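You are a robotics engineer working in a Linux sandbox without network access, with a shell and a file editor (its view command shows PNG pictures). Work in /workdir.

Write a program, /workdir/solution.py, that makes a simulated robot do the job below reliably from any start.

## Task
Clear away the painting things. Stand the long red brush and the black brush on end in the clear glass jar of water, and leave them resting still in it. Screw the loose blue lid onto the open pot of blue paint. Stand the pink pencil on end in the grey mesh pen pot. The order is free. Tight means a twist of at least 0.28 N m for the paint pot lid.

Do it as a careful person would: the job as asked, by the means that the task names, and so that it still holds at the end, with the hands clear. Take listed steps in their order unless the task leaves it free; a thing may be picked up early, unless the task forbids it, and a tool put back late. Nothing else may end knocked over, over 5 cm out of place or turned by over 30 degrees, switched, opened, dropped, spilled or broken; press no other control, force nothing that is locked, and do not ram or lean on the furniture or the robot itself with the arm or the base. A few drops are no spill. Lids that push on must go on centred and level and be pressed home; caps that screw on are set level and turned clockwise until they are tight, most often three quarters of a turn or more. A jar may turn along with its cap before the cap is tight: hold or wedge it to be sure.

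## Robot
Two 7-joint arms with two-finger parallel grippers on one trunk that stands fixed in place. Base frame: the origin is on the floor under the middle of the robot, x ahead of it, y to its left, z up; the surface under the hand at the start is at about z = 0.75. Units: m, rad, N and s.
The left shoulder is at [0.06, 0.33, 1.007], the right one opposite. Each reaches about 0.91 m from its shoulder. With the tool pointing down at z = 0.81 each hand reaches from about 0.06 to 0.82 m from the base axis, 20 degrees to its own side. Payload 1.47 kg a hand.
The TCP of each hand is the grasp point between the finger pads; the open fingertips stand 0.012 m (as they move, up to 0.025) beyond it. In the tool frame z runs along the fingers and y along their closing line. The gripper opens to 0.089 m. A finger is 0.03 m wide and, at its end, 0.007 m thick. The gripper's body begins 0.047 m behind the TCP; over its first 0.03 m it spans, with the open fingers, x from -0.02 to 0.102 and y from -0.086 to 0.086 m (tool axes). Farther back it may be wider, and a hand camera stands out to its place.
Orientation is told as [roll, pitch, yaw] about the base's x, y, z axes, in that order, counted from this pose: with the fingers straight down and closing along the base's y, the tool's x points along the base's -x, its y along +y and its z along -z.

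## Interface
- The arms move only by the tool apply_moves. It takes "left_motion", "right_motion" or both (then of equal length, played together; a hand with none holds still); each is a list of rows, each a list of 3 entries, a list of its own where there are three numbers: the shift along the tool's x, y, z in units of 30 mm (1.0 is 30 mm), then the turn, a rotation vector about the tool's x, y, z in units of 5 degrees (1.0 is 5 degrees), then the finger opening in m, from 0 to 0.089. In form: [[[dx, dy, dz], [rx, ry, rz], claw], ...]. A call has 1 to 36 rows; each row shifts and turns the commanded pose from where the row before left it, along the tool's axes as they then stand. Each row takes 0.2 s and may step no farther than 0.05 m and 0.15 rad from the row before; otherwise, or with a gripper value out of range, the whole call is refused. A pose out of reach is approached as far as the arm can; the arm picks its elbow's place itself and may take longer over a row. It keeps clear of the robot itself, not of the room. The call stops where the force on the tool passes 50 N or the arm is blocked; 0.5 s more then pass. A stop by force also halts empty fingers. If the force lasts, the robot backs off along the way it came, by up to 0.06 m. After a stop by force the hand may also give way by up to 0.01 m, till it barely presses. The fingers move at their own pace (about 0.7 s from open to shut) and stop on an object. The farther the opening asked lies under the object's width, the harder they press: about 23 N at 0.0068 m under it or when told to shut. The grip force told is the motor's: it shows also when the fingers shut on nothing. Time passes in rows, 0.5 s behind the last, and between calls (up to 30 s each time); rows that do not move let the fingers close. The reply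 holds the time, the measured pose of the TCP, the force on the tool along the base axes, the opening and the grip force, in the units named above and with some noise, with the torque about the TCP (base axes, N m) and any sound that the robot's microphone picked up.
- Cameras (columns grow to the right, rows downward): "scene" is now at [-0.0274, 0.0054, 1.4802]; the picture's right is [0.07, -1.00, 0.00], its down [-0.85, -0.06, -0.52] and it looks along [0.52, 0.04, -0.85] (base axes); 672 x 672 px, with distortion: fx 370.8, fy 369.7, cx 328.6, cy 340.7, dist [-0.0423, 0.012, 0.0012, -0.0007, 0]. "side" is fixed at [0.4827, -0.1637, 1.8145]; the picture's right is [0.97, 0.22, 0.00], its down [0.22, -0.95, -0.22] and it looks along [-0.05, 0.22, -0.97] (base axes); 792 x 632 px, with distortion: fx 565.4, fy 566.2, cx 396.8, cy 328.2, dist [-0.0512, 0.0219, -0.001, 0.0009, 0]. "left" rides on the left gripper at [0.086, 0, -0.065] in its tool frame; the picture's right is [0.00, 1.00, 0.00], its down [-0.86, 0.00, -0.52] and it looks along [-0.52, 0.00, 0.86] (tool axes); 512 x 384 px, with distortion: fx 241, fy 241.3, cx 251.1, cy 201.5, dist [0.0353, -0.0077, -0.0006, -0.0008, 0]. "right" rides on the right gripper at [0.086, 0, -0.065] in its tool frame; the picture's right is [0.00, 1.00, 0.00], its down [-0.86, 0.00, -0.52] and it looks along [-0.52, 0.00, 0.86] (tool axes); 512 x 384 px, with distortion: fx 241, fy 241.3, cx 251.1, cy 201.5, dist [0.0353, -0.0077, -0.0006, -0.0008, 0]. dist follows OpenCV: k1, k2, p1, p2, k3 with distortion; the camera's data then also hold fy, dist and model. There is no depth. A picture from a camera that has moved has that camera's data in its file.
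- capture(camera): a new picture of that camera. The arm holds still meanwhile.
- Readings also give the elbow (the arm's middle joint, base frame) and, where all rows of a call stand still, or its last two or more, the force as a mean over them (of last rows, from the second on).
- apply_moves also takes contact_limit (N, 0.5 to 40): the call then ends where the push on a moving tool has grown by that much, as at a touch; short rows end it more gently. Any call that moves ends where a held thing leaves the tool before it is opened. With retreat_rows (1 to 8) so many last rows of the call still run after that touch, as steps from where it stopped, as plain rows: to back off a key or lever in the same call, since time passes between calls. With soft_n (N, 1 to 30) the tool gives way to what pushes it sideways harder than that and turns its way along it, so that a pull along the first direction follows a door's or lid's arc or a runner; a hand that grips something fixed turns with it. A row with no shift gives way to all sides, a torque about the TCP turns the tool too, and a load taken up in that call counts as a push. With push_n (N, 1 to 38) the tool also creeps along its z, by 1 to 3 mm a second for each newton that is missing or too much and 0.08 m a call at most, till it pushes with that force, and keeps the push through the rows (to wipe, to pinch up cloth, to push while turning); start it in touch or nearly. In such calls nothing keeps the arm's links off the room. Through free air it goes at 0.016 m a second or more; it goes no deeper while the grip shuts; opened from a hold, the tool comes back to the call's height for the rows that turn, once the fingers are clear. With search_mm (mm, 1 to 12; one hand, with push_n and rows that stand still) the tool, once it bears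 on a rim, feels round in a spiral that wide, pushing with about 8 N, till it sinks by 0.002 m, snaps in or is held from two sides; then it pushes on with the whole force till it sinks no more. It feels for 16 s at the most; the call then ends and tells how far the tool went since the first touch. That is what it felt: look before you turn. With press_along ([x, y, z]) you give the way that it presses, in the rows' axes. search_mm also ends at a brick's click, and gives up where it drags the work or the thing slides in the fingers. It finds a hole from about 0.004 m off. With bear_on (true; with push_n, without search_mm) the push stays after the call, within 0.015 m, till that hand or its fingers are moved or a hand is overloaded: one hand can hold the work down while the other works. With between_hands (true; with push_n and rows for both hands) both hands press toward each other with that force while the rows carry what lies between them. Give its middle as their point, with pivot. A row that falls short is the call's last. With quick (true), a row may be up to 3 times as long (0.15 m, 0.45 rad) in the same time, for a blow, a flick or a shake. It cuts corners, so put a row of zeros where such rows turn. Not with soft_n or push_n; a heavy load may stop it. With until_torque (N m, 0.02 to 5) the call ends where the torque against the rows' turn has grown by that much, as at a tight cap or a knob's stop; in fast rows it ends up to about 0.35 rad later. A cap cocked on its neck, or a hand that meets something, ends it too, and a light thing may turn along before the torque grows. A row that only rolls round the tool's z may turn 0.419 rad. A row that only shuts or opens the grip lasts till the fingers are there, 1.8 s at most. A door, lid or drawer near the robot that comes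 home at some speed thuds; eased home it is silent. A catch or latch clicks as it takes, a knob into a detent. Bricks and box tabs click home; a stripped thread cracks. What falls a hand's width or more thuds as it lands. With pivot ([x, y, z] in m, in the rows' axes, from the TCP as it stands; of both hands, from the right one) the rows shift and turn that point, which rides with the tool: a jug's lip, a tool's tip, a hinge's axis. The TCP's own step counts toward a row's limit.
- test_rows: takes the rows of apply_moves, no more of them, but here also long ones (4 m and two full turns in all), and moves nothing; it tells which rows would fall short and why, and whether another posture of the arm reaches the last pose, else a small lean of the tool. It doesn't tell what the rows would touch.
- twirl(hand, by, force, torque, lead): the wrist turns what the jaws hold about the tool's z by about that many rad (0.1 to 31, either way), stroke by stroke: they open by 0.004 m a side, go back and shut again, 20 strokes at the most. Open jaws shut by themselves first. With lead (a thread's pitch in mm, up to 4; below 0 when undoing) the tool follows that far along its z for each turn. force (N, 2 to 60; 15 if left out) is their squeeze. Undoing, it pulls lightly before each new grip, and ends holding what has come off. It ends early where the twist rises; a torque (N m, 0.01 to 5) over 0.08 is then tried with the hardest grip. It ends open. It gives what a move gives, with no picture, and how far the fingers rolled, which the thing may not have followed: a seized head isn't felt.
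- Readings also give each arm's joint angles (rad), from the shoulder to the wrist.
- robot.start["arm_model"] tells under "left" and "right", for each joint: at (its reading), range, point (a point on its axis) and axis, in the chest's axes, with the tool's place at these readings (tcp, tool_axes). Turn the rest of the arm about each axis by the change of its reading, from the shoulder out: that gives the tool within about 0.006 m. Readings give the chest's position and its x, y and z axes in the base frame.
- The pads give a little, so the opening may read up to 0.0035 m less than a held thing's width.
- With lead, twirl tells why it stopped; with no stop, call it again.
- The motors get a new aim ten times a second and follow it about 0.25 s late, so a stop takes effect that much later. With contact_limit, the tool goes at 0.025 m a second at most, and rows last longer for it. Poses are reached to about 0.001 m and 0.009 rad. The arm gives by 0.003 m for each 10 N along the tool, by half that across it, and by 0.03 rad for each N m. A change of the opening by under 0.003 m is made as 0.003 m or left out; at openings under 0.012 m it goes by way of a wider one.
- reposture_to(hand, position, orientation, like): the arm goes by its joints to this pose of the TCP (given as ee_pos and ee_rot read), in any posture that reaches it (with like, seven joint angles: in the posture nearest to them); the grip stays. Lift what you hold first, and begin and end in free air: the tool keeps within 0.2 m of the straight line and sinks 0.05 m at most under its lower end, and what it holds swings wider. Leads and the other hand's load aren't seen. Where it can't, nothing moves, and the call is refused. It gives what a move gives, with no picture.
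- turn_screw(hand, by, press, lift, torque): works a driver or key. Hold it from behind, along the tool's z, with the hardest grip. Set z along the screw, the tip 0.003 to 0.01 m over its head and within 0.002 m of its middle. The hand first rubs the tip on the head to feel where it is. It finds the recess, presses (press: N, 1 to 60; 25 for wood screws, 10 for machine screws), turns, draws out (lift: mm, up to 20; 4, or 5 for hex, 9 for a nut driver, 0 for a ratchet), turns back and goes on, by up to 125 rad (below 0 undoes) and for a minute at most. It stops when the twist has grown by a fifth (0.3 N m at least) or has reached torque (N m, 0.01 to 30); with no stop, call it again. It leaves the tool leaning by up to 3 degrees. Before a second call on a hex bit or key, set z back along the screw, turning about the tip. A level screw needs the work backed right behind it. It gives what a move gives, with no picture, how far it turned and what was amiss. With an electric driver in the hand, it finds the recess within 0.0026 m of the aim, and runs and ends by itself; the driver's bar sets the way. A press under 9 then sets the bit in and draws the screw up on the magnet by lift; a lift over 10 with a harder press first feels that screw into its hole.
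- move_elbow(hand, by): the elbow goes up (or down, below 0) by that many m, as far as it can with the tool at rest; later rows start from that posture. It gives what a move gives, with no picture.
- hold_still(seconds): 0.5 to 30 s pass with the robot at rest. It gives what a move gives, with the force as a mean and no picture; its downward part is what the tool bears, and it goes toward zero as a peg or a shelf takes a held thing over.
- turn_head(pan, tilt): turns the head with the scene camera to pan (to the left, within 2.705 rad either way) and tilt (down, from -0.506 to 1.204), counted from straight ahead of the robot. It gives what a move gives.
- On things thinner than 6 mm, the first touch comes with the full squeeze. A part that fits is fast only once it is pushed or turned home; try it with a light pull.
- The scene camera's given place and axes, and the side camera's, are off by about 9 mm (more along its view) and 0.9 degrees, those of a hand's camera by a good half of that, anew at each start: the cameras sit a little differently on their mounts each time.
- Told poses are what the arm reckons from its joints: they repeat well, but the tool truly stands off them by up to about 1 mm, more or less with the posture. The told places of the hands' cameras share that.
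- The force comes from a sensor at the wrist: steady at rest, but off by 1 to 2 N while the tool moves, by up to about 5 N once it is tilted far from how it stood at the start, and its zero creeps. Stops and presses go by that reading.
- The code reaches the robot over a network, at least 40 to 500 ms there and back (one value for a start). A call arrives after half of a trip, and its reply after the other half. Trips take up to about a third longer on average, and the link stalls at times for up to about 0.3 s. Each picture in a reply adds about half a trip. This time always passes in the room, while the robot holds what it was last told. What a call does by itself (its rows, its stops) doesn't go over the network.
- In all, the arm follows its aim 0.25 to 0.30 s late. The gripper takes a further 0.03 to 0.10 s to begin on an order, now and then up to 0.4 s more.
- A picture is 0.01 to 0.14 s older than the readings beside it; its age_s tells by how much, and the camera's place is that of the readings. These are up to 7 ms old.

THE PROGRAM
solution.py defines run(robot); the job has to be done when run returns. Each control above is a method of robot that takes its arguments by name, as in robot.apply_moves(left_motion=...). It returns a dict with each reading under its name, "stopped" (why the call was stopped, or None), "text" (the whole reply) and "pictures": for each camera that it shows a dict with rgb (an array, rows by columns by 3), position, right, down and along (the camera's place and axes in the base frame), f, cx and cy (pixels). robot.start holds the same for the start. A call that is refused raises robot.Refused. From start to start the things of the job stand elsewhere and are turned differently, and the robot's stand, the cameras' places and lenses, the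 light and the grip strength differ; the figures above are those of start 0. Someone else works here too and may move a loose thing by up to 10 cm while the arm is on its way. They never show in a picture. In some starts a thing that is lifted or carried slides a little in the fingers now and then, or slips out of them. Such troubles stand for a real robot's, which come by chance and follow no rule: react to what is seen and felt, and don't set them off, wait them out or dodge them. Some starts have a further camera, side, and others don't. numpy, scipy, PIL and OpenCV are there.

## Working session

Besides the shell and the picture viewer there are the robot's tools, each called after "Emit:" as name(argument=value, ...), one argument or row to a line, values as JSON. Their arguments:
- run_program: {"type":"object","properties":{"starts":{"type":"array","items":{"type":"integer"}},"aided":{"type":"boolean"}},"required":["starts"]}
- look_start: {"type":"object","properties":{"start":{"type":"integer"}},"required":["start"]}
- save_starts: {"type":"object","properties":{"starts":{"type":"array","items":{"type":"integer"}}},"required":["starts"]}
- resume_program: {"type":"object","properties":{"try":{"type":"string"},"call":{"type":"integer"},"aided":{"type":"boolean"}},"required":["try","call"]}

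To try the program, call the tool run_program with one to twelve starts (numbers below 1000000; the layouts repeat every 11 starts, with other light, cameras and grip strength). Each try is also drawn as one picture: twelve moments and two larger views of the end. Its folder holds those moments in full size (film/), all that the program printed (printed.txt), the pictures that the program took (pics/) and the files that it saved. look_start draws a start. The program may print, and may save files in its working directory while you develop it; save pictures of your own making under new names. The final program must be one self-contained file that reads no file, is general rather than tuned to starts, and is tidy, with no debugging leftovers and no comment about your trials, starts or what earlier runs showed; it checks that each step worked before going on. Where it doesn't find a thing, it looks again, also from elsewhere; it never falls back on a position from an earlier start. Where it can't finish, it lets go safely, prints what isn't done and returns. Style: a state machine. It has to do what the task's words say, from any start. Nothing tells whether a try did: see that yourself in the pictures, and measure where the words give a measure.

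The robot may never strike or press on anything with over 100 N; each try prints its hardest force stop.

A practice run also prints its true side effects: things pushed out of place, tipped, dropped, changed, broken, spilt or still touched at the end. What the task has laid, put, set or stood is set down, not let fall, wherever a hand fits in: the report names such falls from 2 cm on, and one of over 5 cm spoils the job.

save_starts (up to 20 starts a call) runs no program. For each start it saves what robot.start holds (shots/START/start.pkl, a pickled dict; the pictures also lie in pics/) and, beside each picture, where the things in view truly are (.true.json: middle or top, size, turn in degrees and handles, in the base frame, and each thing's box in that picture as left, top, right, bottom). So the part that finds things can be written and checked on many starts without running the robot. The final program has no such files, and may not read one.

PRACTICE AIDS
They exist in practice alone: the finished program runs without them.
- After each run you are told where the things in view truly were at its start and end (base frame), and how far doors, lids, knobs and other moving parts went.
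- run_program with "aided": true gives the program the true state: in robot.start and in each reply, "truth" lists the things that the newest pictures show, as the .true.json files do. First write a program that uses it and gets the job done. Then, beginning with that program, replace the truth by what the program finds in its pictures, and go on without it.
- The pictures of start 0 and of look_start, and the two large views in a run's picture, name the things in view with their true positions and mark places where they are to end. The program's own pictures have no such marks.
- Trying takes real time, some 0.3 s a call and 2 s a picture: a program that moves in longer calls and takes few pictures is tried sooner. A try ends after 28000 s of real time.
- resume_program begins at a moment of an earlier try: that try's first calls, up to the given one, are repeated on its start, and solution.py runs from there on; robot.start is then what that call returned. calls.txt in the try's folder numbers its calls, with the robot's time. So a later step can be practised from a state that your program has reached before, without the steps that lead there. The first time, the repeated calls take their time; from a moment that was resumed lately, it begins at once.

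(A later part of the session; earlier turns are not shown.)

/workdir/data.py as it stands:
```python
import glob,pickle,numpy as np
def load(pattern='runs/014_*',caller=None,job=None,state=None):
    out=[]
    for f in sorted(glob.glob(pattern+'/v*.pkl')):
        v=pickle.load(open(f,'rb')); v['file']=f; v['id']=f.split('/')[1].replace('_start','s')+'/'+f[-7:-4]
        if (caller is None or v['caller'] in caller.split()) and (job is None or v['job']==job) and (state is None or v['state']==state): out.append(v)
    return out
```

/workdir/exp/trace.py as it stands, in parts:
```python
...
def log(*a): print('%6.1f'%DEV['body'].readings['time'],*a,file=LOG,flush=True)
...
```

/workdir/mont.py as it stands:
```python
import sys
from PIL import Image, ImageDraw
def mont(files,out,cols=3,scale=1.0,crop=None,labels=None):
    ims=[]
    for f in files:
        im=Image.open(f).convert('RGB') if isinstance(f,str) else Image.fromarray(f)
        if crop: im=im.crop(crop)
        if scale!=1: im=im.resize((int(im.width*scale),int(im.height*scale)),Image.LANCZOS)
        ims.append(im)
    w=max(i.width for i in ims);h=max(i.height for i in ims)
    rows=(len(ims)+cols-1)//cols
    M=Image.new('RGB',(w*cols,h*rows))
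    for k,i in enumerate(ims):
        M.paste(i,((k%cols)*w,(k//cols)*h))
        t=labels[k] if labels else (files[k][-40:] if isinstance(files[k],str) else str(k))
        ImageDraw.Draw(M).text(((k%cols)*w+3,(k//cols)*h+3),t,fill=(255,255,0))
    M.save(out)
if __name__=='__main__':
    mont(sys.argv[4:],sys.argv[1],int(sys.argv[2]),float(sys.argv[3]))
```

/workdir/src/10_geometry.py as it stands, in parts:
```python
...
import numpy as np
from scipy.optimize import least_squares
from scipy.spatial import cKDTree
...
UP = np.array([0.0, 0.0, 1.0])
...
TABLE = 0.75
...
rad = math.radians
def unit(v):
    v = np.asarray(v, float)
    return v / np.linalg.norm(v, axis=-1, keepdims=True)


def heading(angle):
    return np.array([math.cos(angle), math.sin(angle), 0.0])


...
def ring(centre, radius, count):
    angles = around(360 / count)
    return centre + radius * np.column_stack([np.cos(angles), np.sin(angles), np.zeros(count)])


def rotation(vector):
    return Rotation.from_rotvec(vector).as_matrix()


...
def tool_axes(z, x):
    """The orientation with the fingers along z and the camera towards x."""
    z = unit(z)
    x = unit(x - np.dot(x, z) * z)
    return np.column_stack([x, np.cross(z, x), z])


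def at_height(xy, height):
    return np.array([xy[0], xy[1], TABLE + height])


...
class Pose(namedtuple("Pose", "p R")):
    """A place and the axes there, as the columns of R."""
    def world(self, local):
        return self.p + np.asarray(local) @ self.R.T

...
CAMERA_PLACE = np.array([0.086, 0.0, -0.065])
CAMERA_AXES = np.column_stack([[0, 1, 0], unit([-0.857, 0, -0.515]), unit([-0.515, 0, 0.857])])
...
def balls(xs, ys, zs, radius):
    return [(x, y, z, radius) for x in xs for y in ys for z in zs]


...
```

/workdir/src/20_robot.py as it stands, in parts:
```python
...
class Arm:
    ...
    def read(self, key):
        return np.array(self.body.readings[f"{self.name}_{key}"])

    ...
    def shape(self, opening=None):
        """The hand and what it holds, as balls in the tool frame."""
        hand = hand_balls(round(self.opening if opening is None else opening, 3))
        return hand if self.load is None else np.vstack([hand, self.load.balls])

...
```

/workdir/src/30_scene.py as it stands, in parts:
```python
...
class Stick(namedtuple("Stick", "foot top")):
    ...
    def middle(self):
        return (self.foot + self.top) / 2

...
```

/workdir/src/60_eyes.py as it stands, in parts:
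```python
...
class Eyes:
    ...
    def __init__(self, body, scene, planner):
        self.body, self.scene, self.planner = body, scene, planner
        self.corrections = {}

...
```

View /workdir/v/a.png

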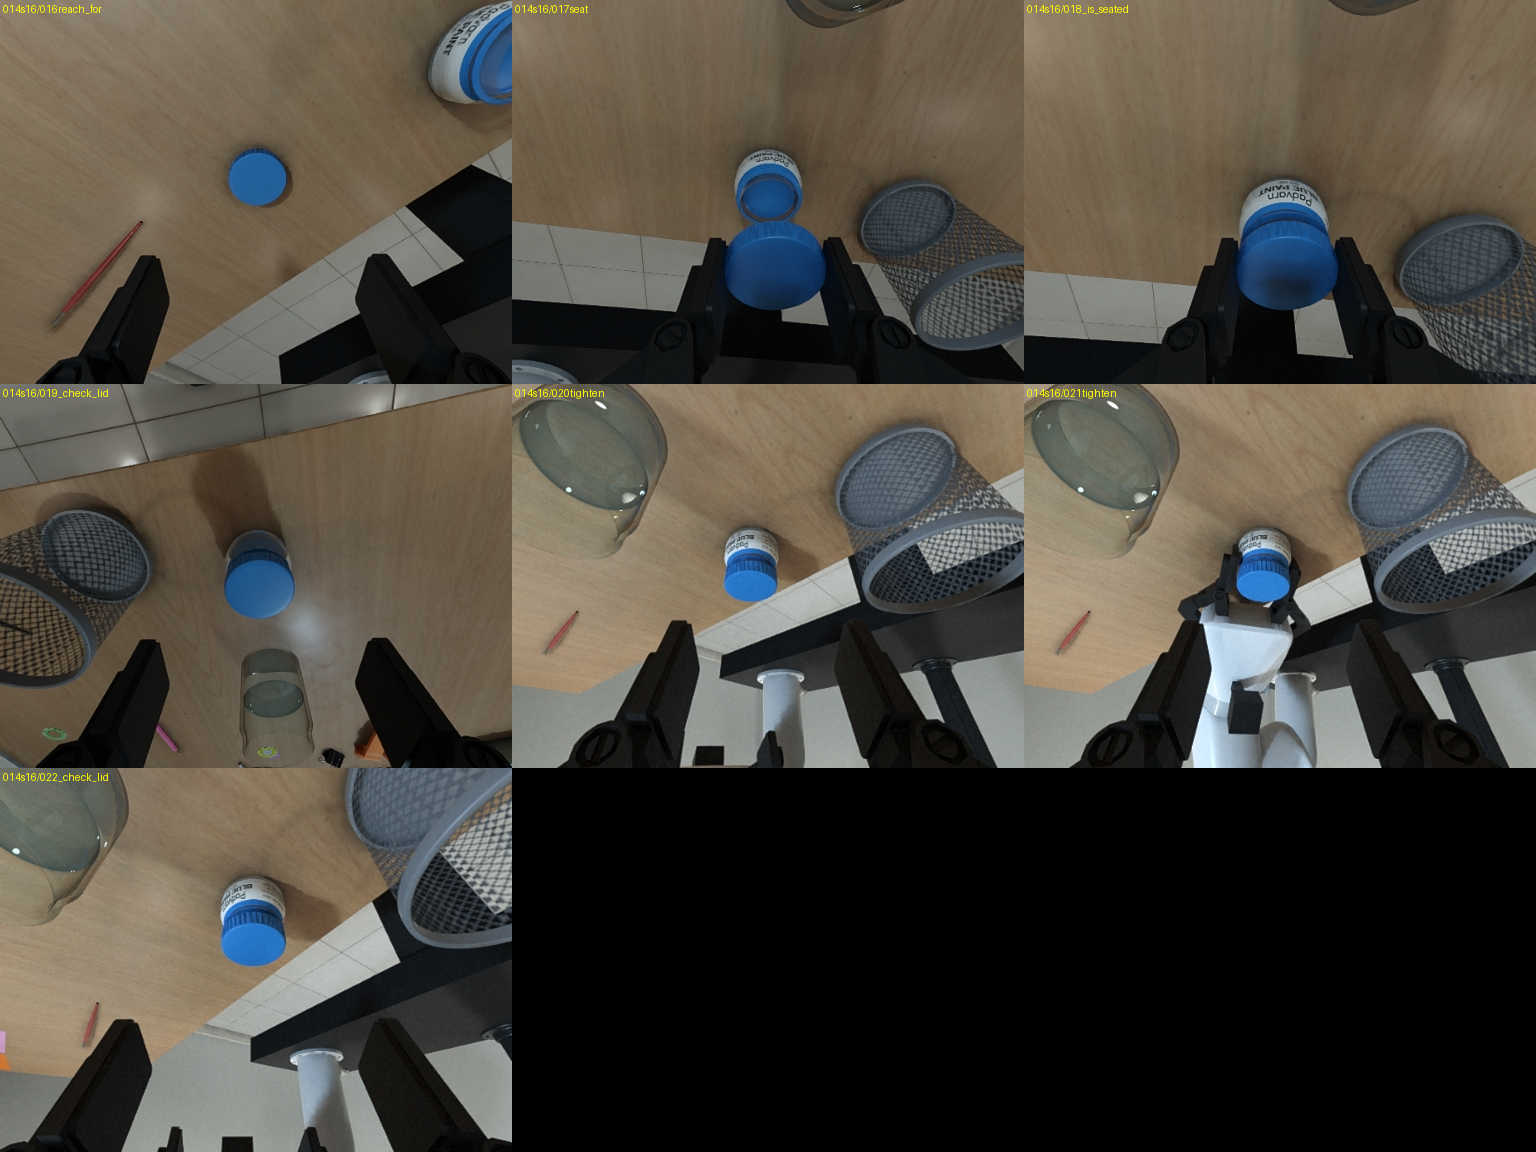

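View /workdir/v/b.png

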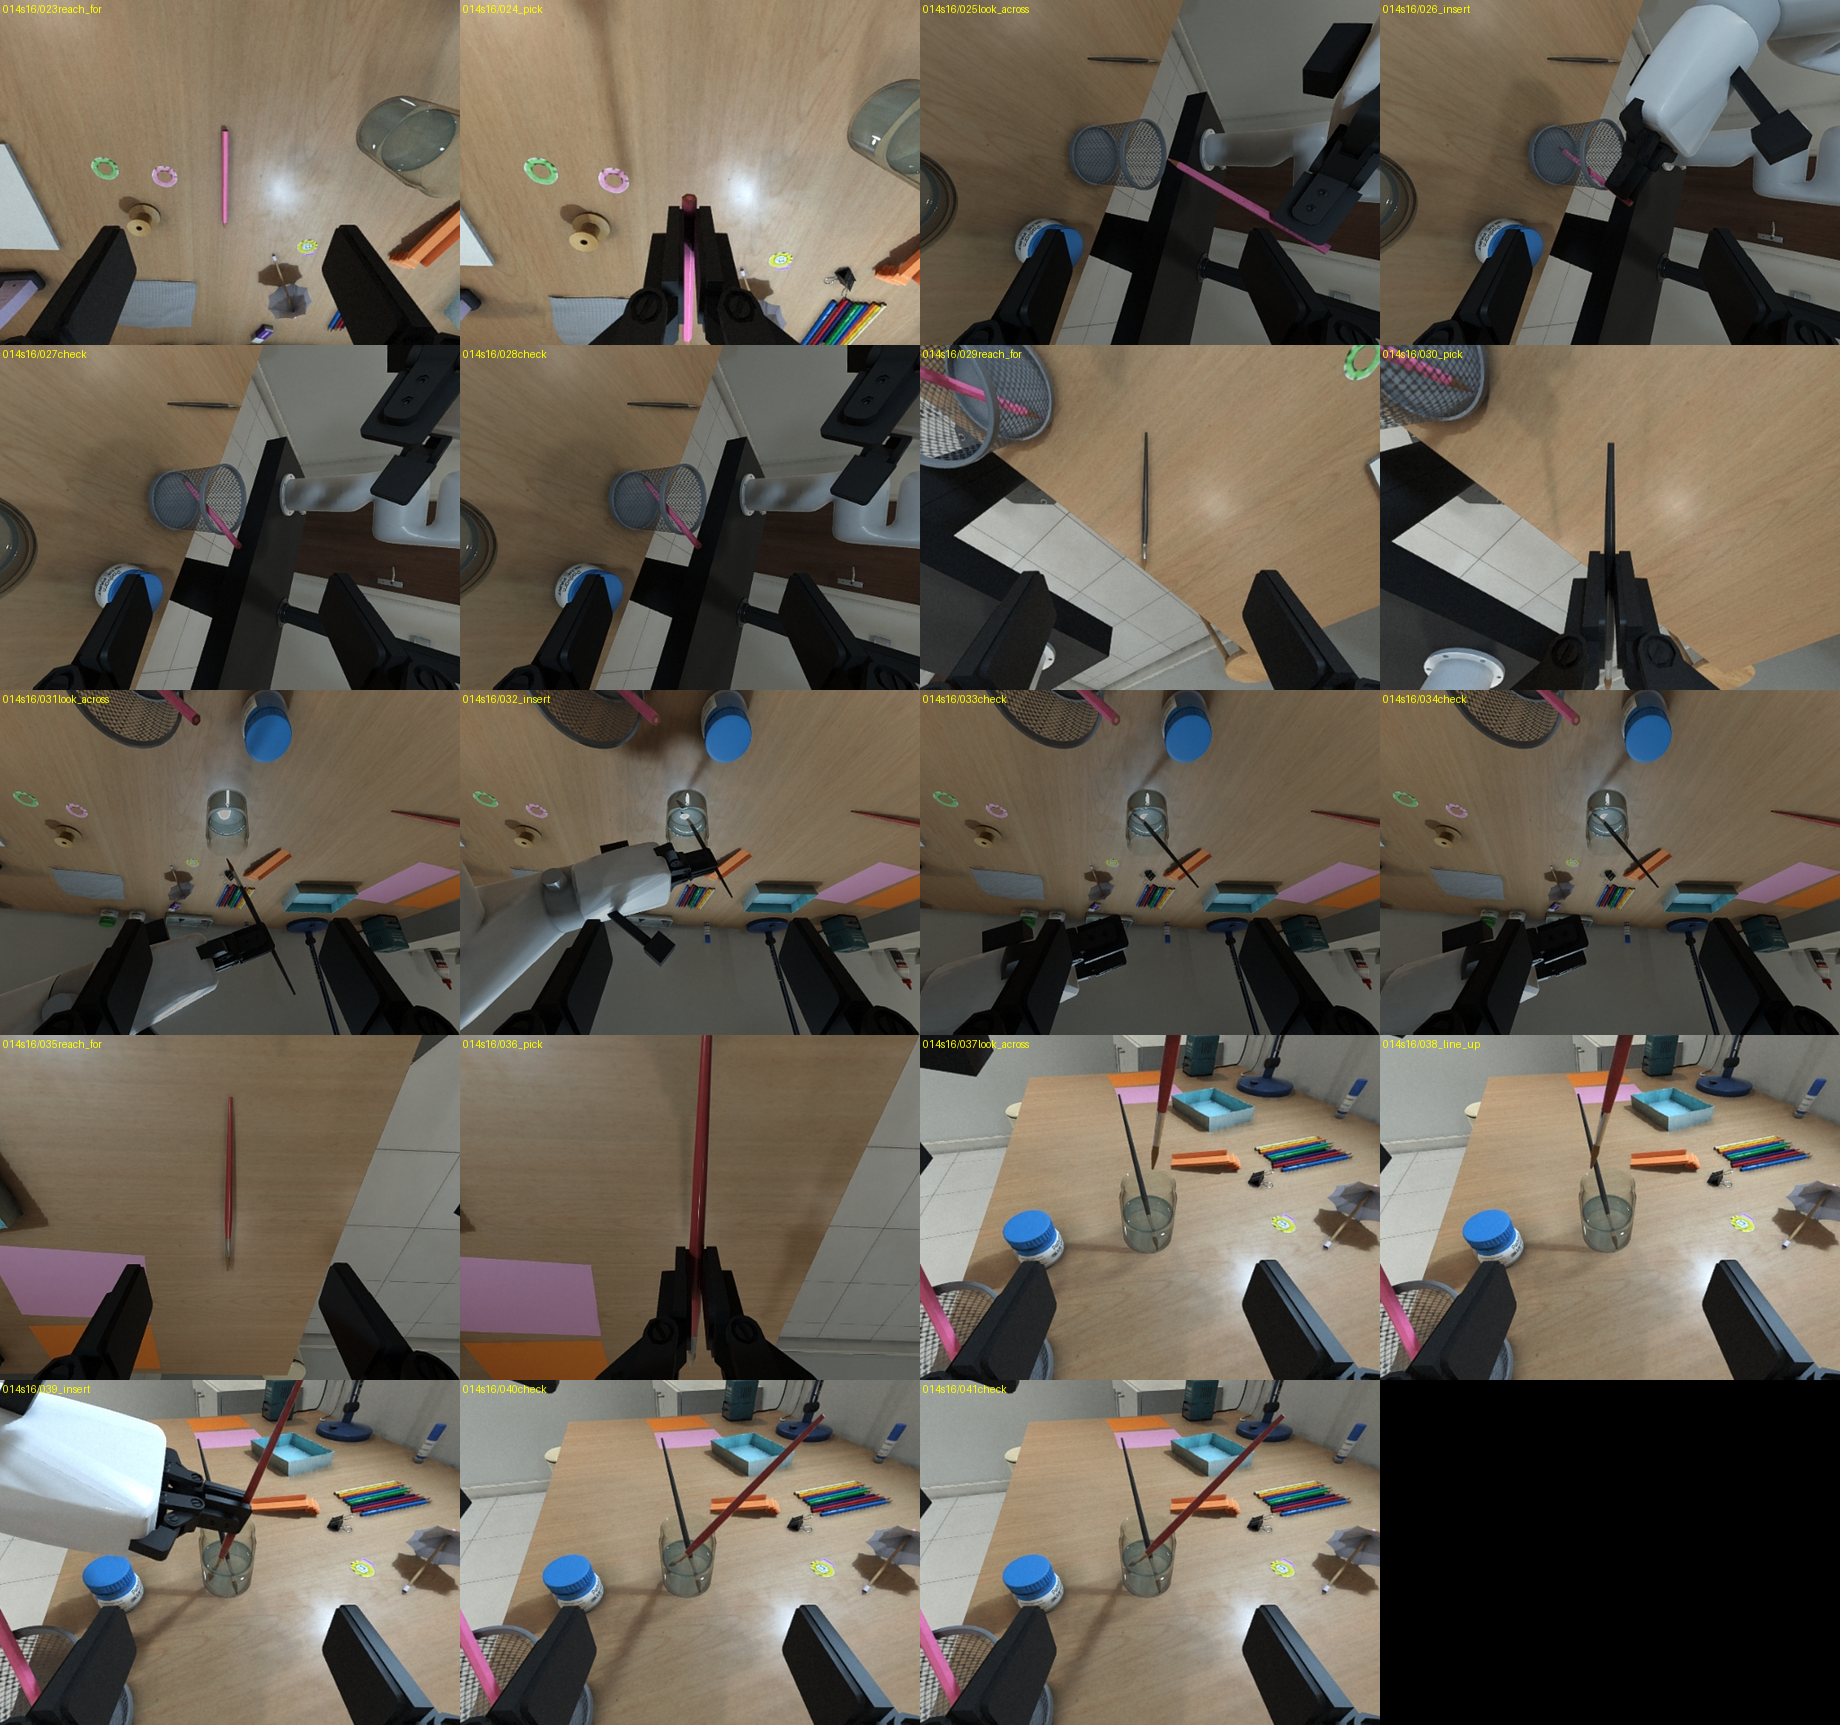

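```bash
cd /workdir; cat > v/m1.py <<'E'
import sys; sys.path.insert(0,'/workdir')
from data import load
from mont import mont
V=load('runs/01[24]_*',caller='seat')
import numpy as np
mont([v['picture']['rgb'][130:330,190:330] for v in V[:12]],'v/a.png',6,2.2,labels=[v['id'] for v in V])
E
python3 v/m1.py
```

```text
(no output)
```

View /workdir/v/a.png

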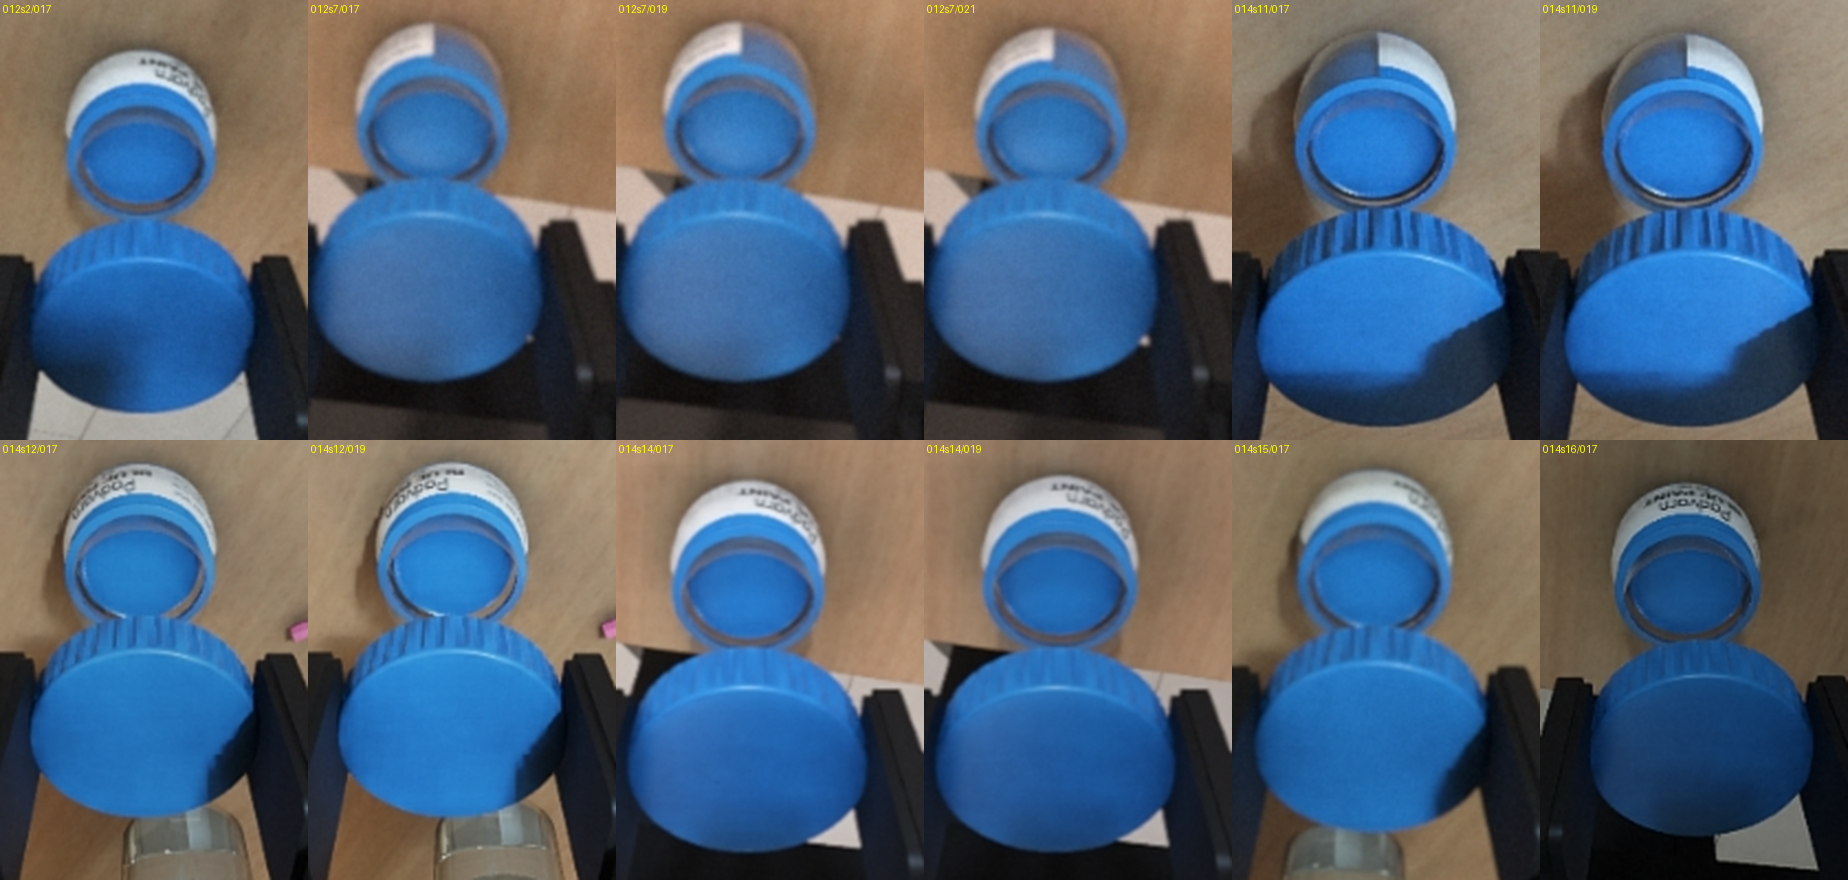

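```bash
cd /workdir; cat > src/40_view.py <<'E'
# ----------------------------------------------------------------------------- pictures

Sighting = namedtuple("Sighting", "score place")
COARSE = 4


class View:
    """A picture from a hand's camera, its colours told relative to the wood of the table."""

    def __init__(self, picture, correction, robot_balls):
        self.focal = np.array([picture["f"], picture.get("fy", picture["f"])])
        self.centre = np.array([picture["cx"], picture["cy"]])
        self.distortion = np.array(picture.get("dist", np.zeros(5)), float)
        axes = np.column_stack([picture["right"], picture["down"], picture["along"]])
        self.told = Pose(np.array(picture["position"]), Rotation.from_matrix(axes).as_matrix())
        self.camera = corrected(self.told, correction)
        colour = cv2.GaussianBlur(np.asarray(picture["rgb"], np.float32), (0, 0), 0.6)
        self.size = np.array(colour.shape[1::-1])
        pixels = np.moveaxis(np.mgrid[:self.size[1]:COARSE, :self.size[0]:COARSE][::-1], 0, -1) + COARSE // 2
        self.robot_depth = ball_depth(self.camera.p, self.rays(pixels), robot_balls)
        logs = np.log(colour + 8.0)
        red, green, blue = np.moveaxis(logs - self._wood(logs, pixels), 2, 0)
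        self.light = (red + green + blue) / 3
        self.cool = blue - red
        self.rosy = red - green + 0.45 * self.cool
        self.blue = colour[..., 2] - colour[..., 0]

    def _wood(self, logs, pixels):
        spots = self.on_level(pixels, 0.0)
        logs = logs[pixels[..., 1], pixels[..., 0]]
        table = (np.abs(spots[..., 0] - 0.65) < 0.2) & (np.abs(spots[..., 1]) < 0.6) & np.isinf(self.robot_depth)
        brown = table & (logs[..., 0] - logs[..., 2] > 0.2)
        logs = logs[brown] if brown.sum() > 100 else logs.reshape(-1, 3)
        return np.median(logs - logs[:, 1:2], axis=0) + np.median(logs[:, 1])

    def rays(self, pixels):
        bent = (np.asarray(pixels, float) - self.centre) / self.focal
        flat = cv2.undistortPoints(bent.reshape(-1, 1, 2), np.eye(3), self.distortion).reshape(bent.shape)
        return unit(np.concatenate([flat, np.ones_like(flat[..., :1])], axis=-1)) @ self.camera.R.T

    def on_level(self, pixels, height):
        """Where the pixels' rays meet the level at that height over the table."""
        rays = self.rays(pixels)
        return self.camera.p + rays * (TABLE + height - self.camera.p[2]) / np.minimum(rays[..., 2:], -1e-3)

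    def project(self, points):
        local = self.camera.local(points)
        flat = np.clip(local[..., :2] / np.maximum(local[..., 2:], 1e-3), -1.6, 1.6)
        x, y = flat[..., 0], flat[..., 1]
        k1, k2, p1, p2, k3 = self.distortion
        r2 = x * x + y * y
        radial = 1 + r2 * (k1 + r2 * (k2 + r2 * k3))
        bent = np.stack([x * radial + 2 * p1 * x * y + p2 * (r2 + 2 * x * x),
                         y * radial + p1 * (r2 + 2 * y * y) + 2 * p2 * x * y], axis=-1)
        return bent * self.focal + self.centre

    def shows(self, points, pixels):
        """Whether the points, at these pixels, lie in the picture and in front of the robot."""
        inside = np.clip(pixels, 2, self.size - 3)
        cells = (inside / COARSE).astype(int)
        return np.all(inside == pixels, axis=-1) & (
            np.linalg.norm(points - self.camera.p, axis=-1) < self.robot_depth[cells[..., 1], cells[..., 0]])


def corrected(camera, correction):
    """The camera shifted and turned from its told place to where it truly sits."""
    return Pose(camera.world(correction[:3]), camera.R @ rotation(correction[3:]))


def sample(image, pixels):
    values = map_coordinates(image, [pixels[..., 1].ravel(), pixels[..., 0].ravel()], order=1, mode="nearest")
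    return values.reshape(pixels.shape[:-1])


def ball_depth(eye, rays, balls):
    """How far each ray goes till it meets one of the balls."""
    centres = balls[:, :3] - eye
    along = rays @ centres.T
    hit = (np.sum(centres ** 2, axis=1) - along ** 2 < (balls[:, 3] + 0.002) ** 2) & (along > 0)
    return np.where(hit, along, np.inf).min(axis=-1)


def viewpoint(target, distance, elevation, azimuth, roll):
    """The tool pose from which the camera has the target a little above its picture's middle."""
    along = -(math.cos(elevation) * heading(azimuth) + math.sin(elevation) * UP)
    camera = tool_axes(along, heading(azimuth + math.pi / 2)) @ rotation([0, 0, roll]) @ rotation([rad(-7), 0, 0])
    R = camera @ CAMERA_AXES.T
    return Pose(target - distance * along - R @ CAMERA_PLACE, R)


E
sed -i 's/^from scipy.optimize import least_squares/from scipy.ndimage import map_coordinates\nfrom scipy.optimize import least_squares/' src/10_geometry.py
cat > dev.py <<'E'
import glob,pickle,os,sys,time
for f in sorted(glob.glob('/workdir/src/*.py')): exec(compile(open(f).read(),f,'exec'))
from data import load
from mont import mont
np.set_printoptions(precision=4, suppress=True, linewidth=160)
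CORR=pickle.load(open('/workdir/corr.pkl','rb')) if os.path.exists('/workdir/corr.pkl') else {}
def mk(v,corr=True):
    c=CORR.get((v['id'].split('/')[0],v['hand']),v.get('correction')) if corr else None
    w=View(v['picture'],np.zeros(6) if c is None else c,v['balls']); w.truth=v['truth']; w.rgb=v['picture']['rgb']; return w
def grey(a,lo,hi): return np.repeat((np.clip((a-lo)/(hi-lo),0,1)*255).astype(np.uint8)[...,None],3,2)
def draw(img,px,col=(0,255,0),s=1):
    for p in np.reshape(px,(-1,2)): cv2.circle(img,(int(round((p[0]+.5)*s-.5)),int(round((p[1]+.5)*s-.5))),1,col,-1)
def crop(w,centre,half,s,pts=(),img=None):
    c=np.round(w.project(np.array(centre))).astype(int); im=np.pad(w.rgb if img is None else img,((400,400),(400,400),(0,0)))
    c=np.clip(c,-200,[700,580])
    im=cv2.resize(im[c[1]+400-half:c[1]+400+half,c[0]+400-half:c[0]+400+half],None,fx=s,fy=s,interpolation=cv2.INTER_CUBIC)
    for px,col in pts: draw(im,px-c+half,col,s)
    return im
E
cat > v/m1.py <<'E'
import sys; sys.path.insert(0,'/workdir')
from dev import *
V=load('runs/01[24]_*',state='survey')
ims=[]
for v in [V[2],V[14],V[30],V[41]]:
    t=time.time(); w=mk(v); print(time.time()-t)
    rgb=w.rgb.copy(); m=np.kron(np.isfinite(w.robot_depth),np.ones((4,4)))>0; rgb[m,0]=120
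    ims+=[rgb,grey(w.cool,-.5,1),grey(w.rosy,-.25,.5),grey(w.light,-1,.5)]
mont(ims,'v/a.png',4,0.95)
E
python3 v/m1.py
```

```text
0.06331396102905273
0.018719196319580078
0.022234439849853516
0.019670724868774414
```

View /workdir/v/a.png

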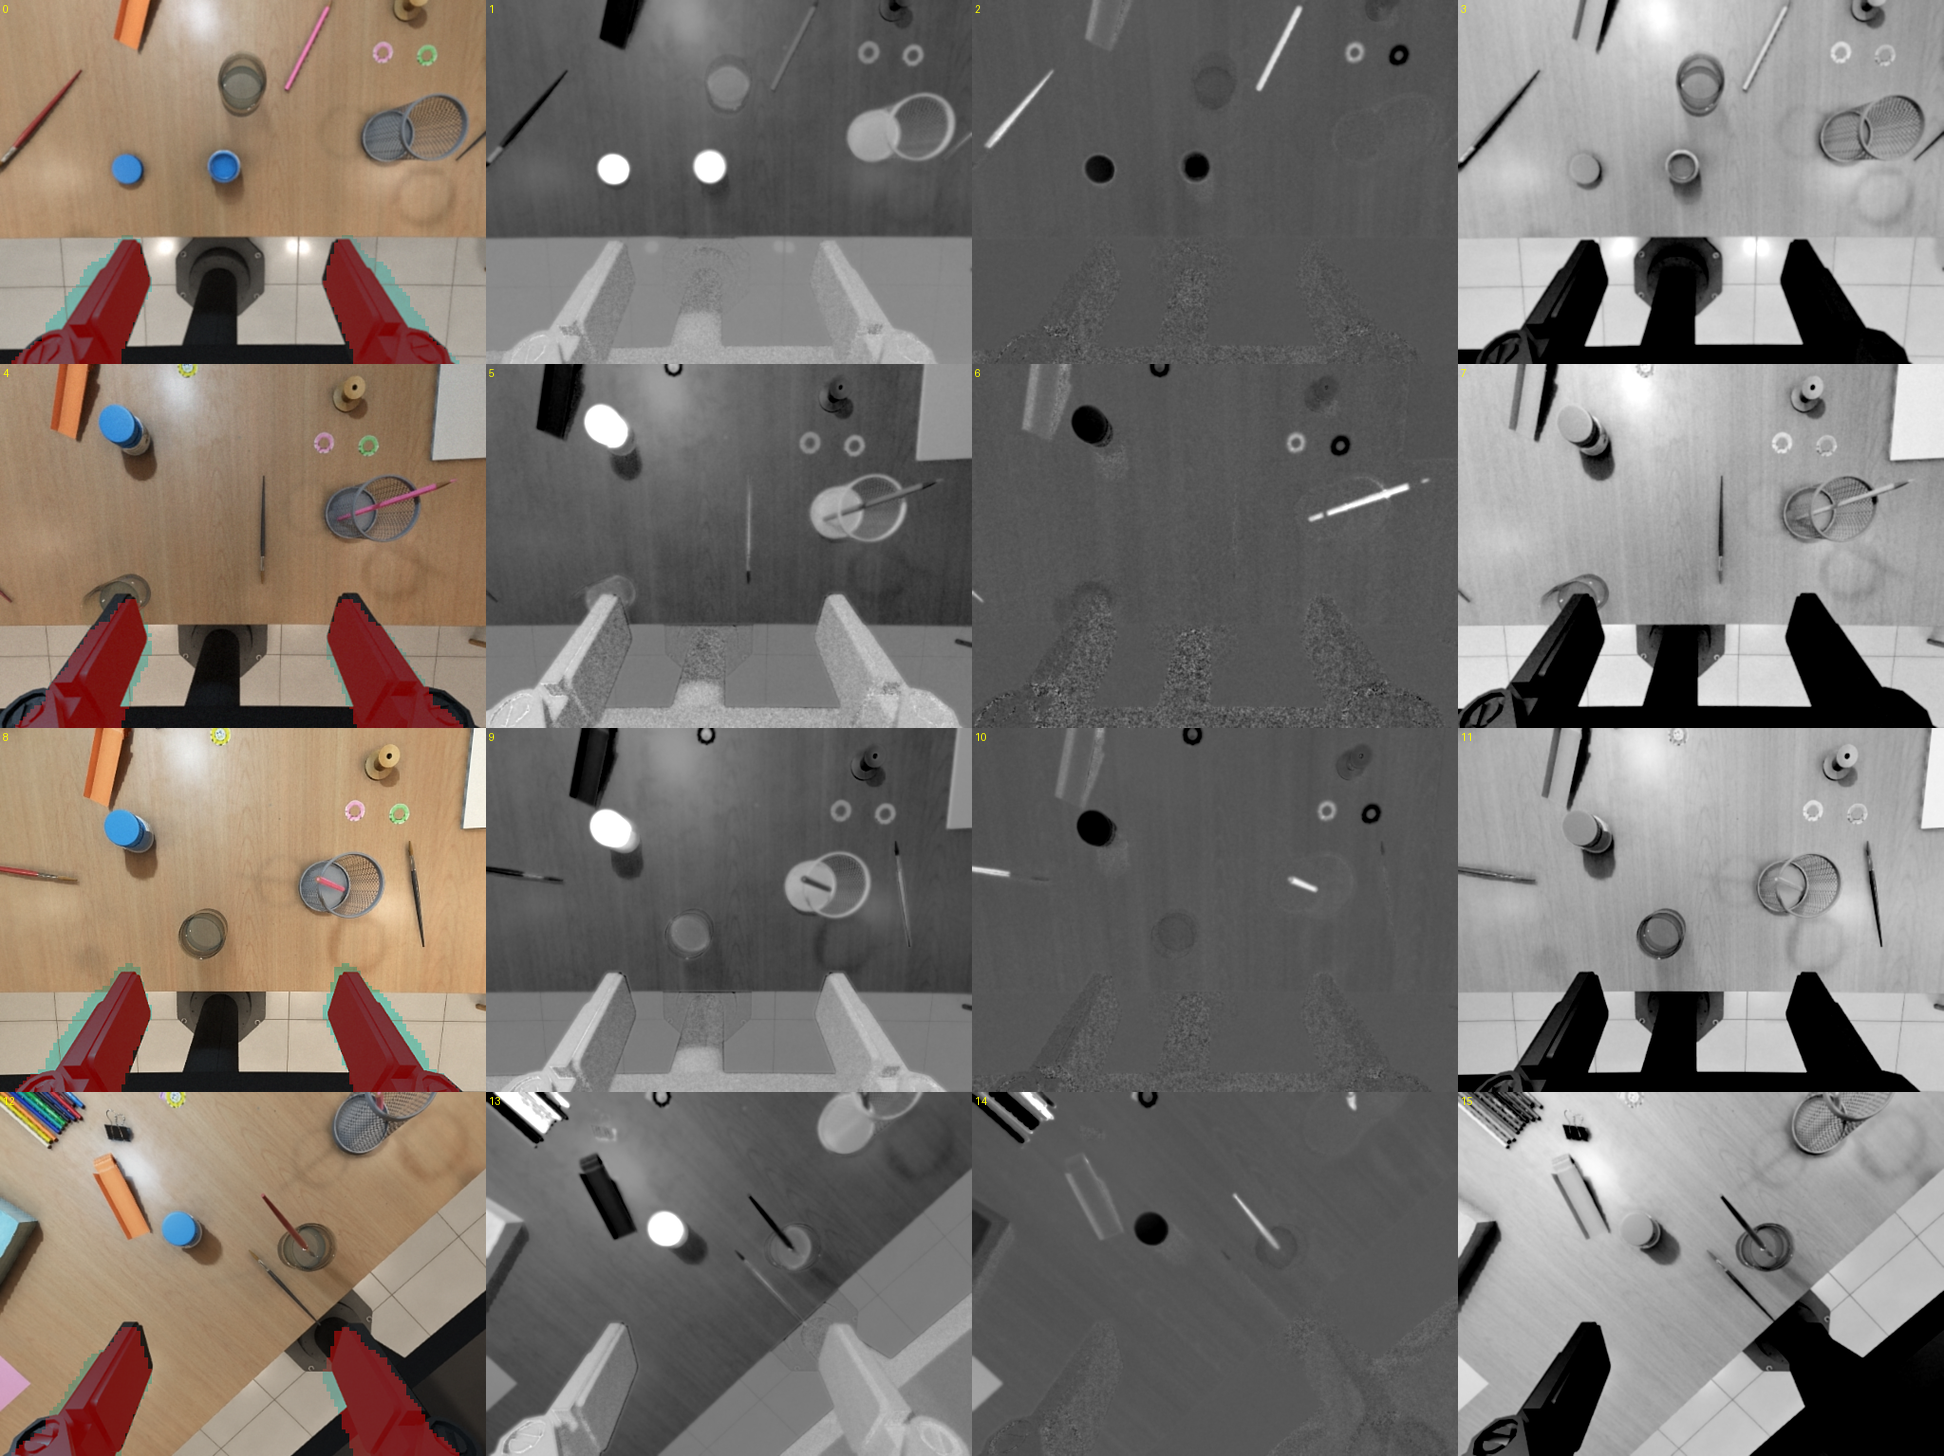

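```bash
cd /workdir; cat > src/50_finding.py <<'E'
# ------------------------------------------------------------------- finding round things

Outline = namedtuple("Outline", "radius top bottom")
Disc = namedtuple("Disc", "centre tilt")
LID_OUTLINE = Outline(0.0238, -0.0005, -0.012)
SPOKES = ring(np.zeros(3), 1.0, 48)


def outline_points(view, centres, outline, spokes=SPOKES):
    """The outline of upright cylinders as the camera sees it, and which of its points are on the near side."""
    points = centres[..., None, :] + outline.radius * spokes
    near = np.sum(spokes * (view.camera.p - points), axis=-1) > 0
    return points + np.where(near, outline.bottom, outline.top)[..., None] * UP, near


def outward(view, points, spokes=SPOKES):
    """The pixels of an outline's points and the directions straight out of it there."""
    pixels = view.project(points)
    along = unit(view.project(points + 0.001 * np.cross(UP, spokes)) - pixels)
    return pixels, along[..., ::-1] * (-1, 1)


def find_edges(image, pixels, normals, reach):
    """Where the image falls most steeply along each normal, and by how much."""
    steps = np.arange(-reach - 2.5, reach + 2.6, 0.5)
    profile = sample(image, pixels[:, None] + steps[:, None] * normals[:, None])
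    falls, steps = profile[:, :-2] - profile[:, 2:], steps[1:-1]
    peaks = falls[:, 4:-4].argmax(axis=1) + 4
    window = np.abs(np.arange(len(steps)) - peaks[:, None]) <= 4
    weights = np.maximum(falls - 0.3 * falls[np.arange(len(falls)), peaks][:, None], 0) * window + 1e-9 * window
    return pixels + normals * (weights @ steps / weights.sum(axis=1))[:, None], np.sum(falls * window, axis=1) / 2
E
cat > v/m1.py <<'E'
import sys; sys.path.insert(0,'/workdir')
from dev import *
V=load('runs/01[24]_*',caller='calibrate')
from collections import defaultdict
G=defaultdict(list)
for v in V: G[v['id'].split('/')[0],v['hand']].append(v)
def blob(w,c):
    m=(w.cool>1.3).astype(np.uint8); n,l,st,ce=cv2.connectedComponentsWithStats(m)
    px=w.project(c); k=[i for i in range(1,n) if st[i,4]>300]; return min((ce[i] for i in k),key=lambda q:np.linalg.norm(q-px))
allE=[]; out={}
for key,vs in G.items():
    W=[mk(v,False) for v in vs]; T=np.array(vs[0]['truth']['lid']['centre'])+UP*.006
    E=[]
    for w in W:
        c=w.on_level(blob(w,T),0.006)+UP*.006
        for reach in (4,2,2):
            P,near=outline_points(w,c,LID_OUTLINE); px,n=outward(w,P); e,s=find_edges(w.blue,px,n,reach)
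            off=P-c
            r=least_squares(lambda c:np.sum((w.project(c+off)-e)*n,1),c,loss='soft_l1',f_scale=.3,x_scale=.001); c=r.x
        E.append((near,e,n,c,r.fun.std(),np.median(s)))
    def res(x,o=LID_OUTLINE,bias=0):
        R=[]
        for w,(near,e,n,*_) in zip(W,E):
            w.camera=corrected(w.told,x[:6]); P=at_height(x[6:8],.012)+o.radius*SPOKES+np.where(near,o.bottom,o.top)[:,None]*UP
            R.append(np.sum((w.project(P)-e)*n,1)+x[8])
        return np.concatenate(R+[x[:3]/.005,x[3:6]/.01])
    r=least_squares(res,np.r_[np.zeros(6),T[:2],0],x_scale=[.001]*3+[.005]*3+[.001,.001,.1],loss='soft_l1',f_scale=.5)
    print(key,r.x[:3]*1e3,np.degrees(r.x[3:6]),'lid',(r.x[6:8]-T[:2])*1e3,'bias %.2f rms %.2f'%(r.x[8],r.fun[:-6].std()),np.round([e[4] for e in E],2),int(E[0][5]))
    out[key]=r.x[:6]; allE.append((W,E,r.x,r.fun[:-6].reshape(5,-1)))
pickle.dump(out,open('corr.pkl','wb'))
for k in range(5):
    print(k,'near',np.mean([F[k][E[k][0]].mean() if E[k][0].any() else 0 for W,E,x,F in allE]),'far',np.mean([F[k][~E[k][0]].mean() for W,E,x,F in allE]))
E
python3 v/m1.py
```

```text
('012s2', 'left') [ 0.4721 -5.087   1.0889] [-0.1005 -0.4935 -0.4033] lid [0.0817 0.043 ] bias -0.71 rms 0.67 [0.21 0.26 0.28 0.76 0.78] 148
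('012s2', 'right') [ 0.3681 -0.7529 -3.9248] [0.1303 0.3833 0.0332] lid [ 0.4445 -0.6403] bias -0.79 rms 0.66 [0.49 0.63 0.19 0.71 0.69] 165
('012s7', 'left') [3.0852 2.9683 3.049 ] [-0.1203  0.0667 -0.3693] lid [0.0502 1.0065] bias -0.62 rms 0.54 [0.24 0.4  0.27 0.64 0.55] 162
('012s7', 'right') [0.8724 5.772  2.3324] [-0.2844  0.8843 -0.552 ] lid [-0.8402 -0.0882] bias -0.82 rms 0.74 [0.68 0.73 0.12 0.76 0.7 ] 188
('014s11', 'left') [-2.0649 -1.7621 14.0478] [-0.0135 -0.0394  0.0832] lid [ 1.0309 -0.2119] bias -0.78 rms 0.75 [0.24 0.77 0.24 0.78 0.78] 162
('014s11', 'right') [-0.0903  5.2807  4.3159] [-0.2588  0.1485  0.5624] lid [1.4793 0.1821] bias -0.79 rms 1.20 [0.41 0.74 0.18 1.18 0.48] 140
('014s12', 'left') [-1.3735  4.3938  3.259 ] [ 0.0827 -0.1178 -0.3572] lid [ 0.1129 -0.1381] bias -0.68 rms 0.63 [0.14 0.46 0.21 0.72 0.65] 165
('014s12', 'right') [-0.7898 -2.8714  1.0527] [-0.5293  0.2165 -0.1911] lid [0.3279 0.6205] bias -0.84 rms 0.85 [0.85 0.81 0.09 0.83 0.83] 179
('014s14', 'left') [ 1.3585 -2.7506  5.8457] [-0.1527 -0.135  -0.2772] lid [-0.0819 -0.7762] bias -0.63 rms 0.68 [0.19 0.32 0.26 0.77 0.77] 160
('014s14', 'right') [0.9855 1.2726 7.9854] [ 0.4575 -0.305  -0.2851] lid [ 1.817  -1.0908] bias -0.70 rms 0.78 [0.69 0.78 0.09 0.81 0.67] 185
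('014s15', 'left') [-0.5278  1.6134  5.7879] [ 0.1324 -0.4422  0.2414] lid [-0.5161 -0.8091] bias -0.67 rms 0.63 [0.19 0.42 0.25 0.7  0.64] 147
('014s15', 'right') [ 0.4155 -1.5063  1.3685] [ 0.0958 -0.113  -0.0188] lid [ 0.2516 -0.093 ] bias -0.99 rms 0.80 [0.59 0.8  0.2  0.77 0.77] 149
('014s16', 'left') [-6.3434 -1.0198 -1.5707] [0.2637 0.5759 0.3659] lid [0.0294 0.5024] bias -0.72 rms 0.66 [0.22 0.6  0.24 0.65 0.69] 138
('014s16', 'right') [-6.2568  5.0116 12.7658] [-0.2846  1.1421  0.755 ] lid [ 1.1394 -2.9669] bias -0.96 rms 1.32 [0.49 0.88 0.2  1.19 0.61] 168
('014s17', 'left') [ 5.3799 -0.4579  7.1911] [ 0.097  -0.3372 -0.1456] lid [0.0826 0.4292] bias -0.67 rms 0.68 [0.19 0.45 0.27 0.84 0.7 ] 160
('014s17', 'right') [-0.8589 -0.2985 -8.8697] [-0.5256  0.1222  0.2776] lid [ 0.2252 -0.3247] bias -0.80 rms 0.75 [0.76 0.74 0.19 0.72 0.73] 165
('014s18', 'left') [ 7.1406 -5.1073  2.8008] [ 0.0335  0.0651 -0.0836] lid [-0.0552 -0.5343] bias -0.76 rms 0.68 [0.17 0.31 0.29 0.8  0.78] 189
('014s18', 'right') [-0.204  -4.8266 -1.0745] [-0.072  -0.3231 -0.3816] lid [ 0.6699 -0.5787] bias -0.83 rms 0.73 [0.75 0.71 0.19 0.72 0.74] 163
('014s19', 'left') [4.7597 0.4483 5.1925] [ 0.3979  0.0184 -0.1047] lid [ 1.167  -0.5997] bias -0.70 rms 0.63 [0.14 0.31 0.25 0.77 0.7 ] 181
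('014s19', 'right') [-5.7527 -2.1234  7.8302] [ 0.0844  0.0847 -0.1378] lid [0.5018 0.6555] bias -0.69 rms 1.28 [0.28 0.63 0.28 1.21 0.36] 185
('014s20', 'left') [ 9.2211  1.4627 -7.221 ] [ 0.056  0.35  -0.436] lid [0.8304 0.4175] bias -0.68 rms 0.62 [0.15 0.22 0.28 0.79 0.63] 188
('014s20', 'right') [-0.542  -6.9076  3.489 ] [ 0.2388  0.3132 -0.3108] lid [ 0.1176 -0.1826] bias -0.67 rms 1.21 [0.49 0.7  0.18 1.2  0.16] 177
('014s21', 'left') [ 4.9523 -5.1264  6.4483] [ 0.3527 -0.4857 -0.429 ] lid [-0.2106 -0.3861] bias -0.72 rms 0.68 [0.29 0.38 0.27 0.79 0.76] 166
('014s21', 'right') [-4.2475  3.6023 -9.3779] [0.0551 0.7702 0.26  ] lid [ 1.017  -0.1183] bias -0.51 rms 0.63 [0.47 0.7  0.19 0.51 0.51] 151
0 near 0.06304905120655034 far -0.1931594702809261
1 near 0.5679534061342515 far -0.061755861670160304
2 near -0.3216003022770391 far -0.42399423360091154
3 near 1.2594885853403837 far 0.254560208320508
4 near 0.5633146926478644 far 0.08636615795565354
```

```bash
cd /workdir; cat >> v/m1.py <<'E'
ims=[]
for W,E,x,F in [allE[5],allE[7]]:
    for w,(near,e,n,c,*_) in zip(W,E):
        P=at_height(x[6:8],.012)+LID_OUTLINE.radius*SPOKES+np.where(near,LID_OUTLINE.bottom,LID_OUTLINE.top)[:,None]*UP
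        ims.append(crop(w,at_height(x[6:8],.006),42,4.5,[(e,(255,0,0)),(w.project(P),(0,255,0)),(e+3*n,(255,255,0))]))
mont(ims,'v/a.png',5)
E
python3 v/m1.py >/dev/null
```

```text
(no output)
```

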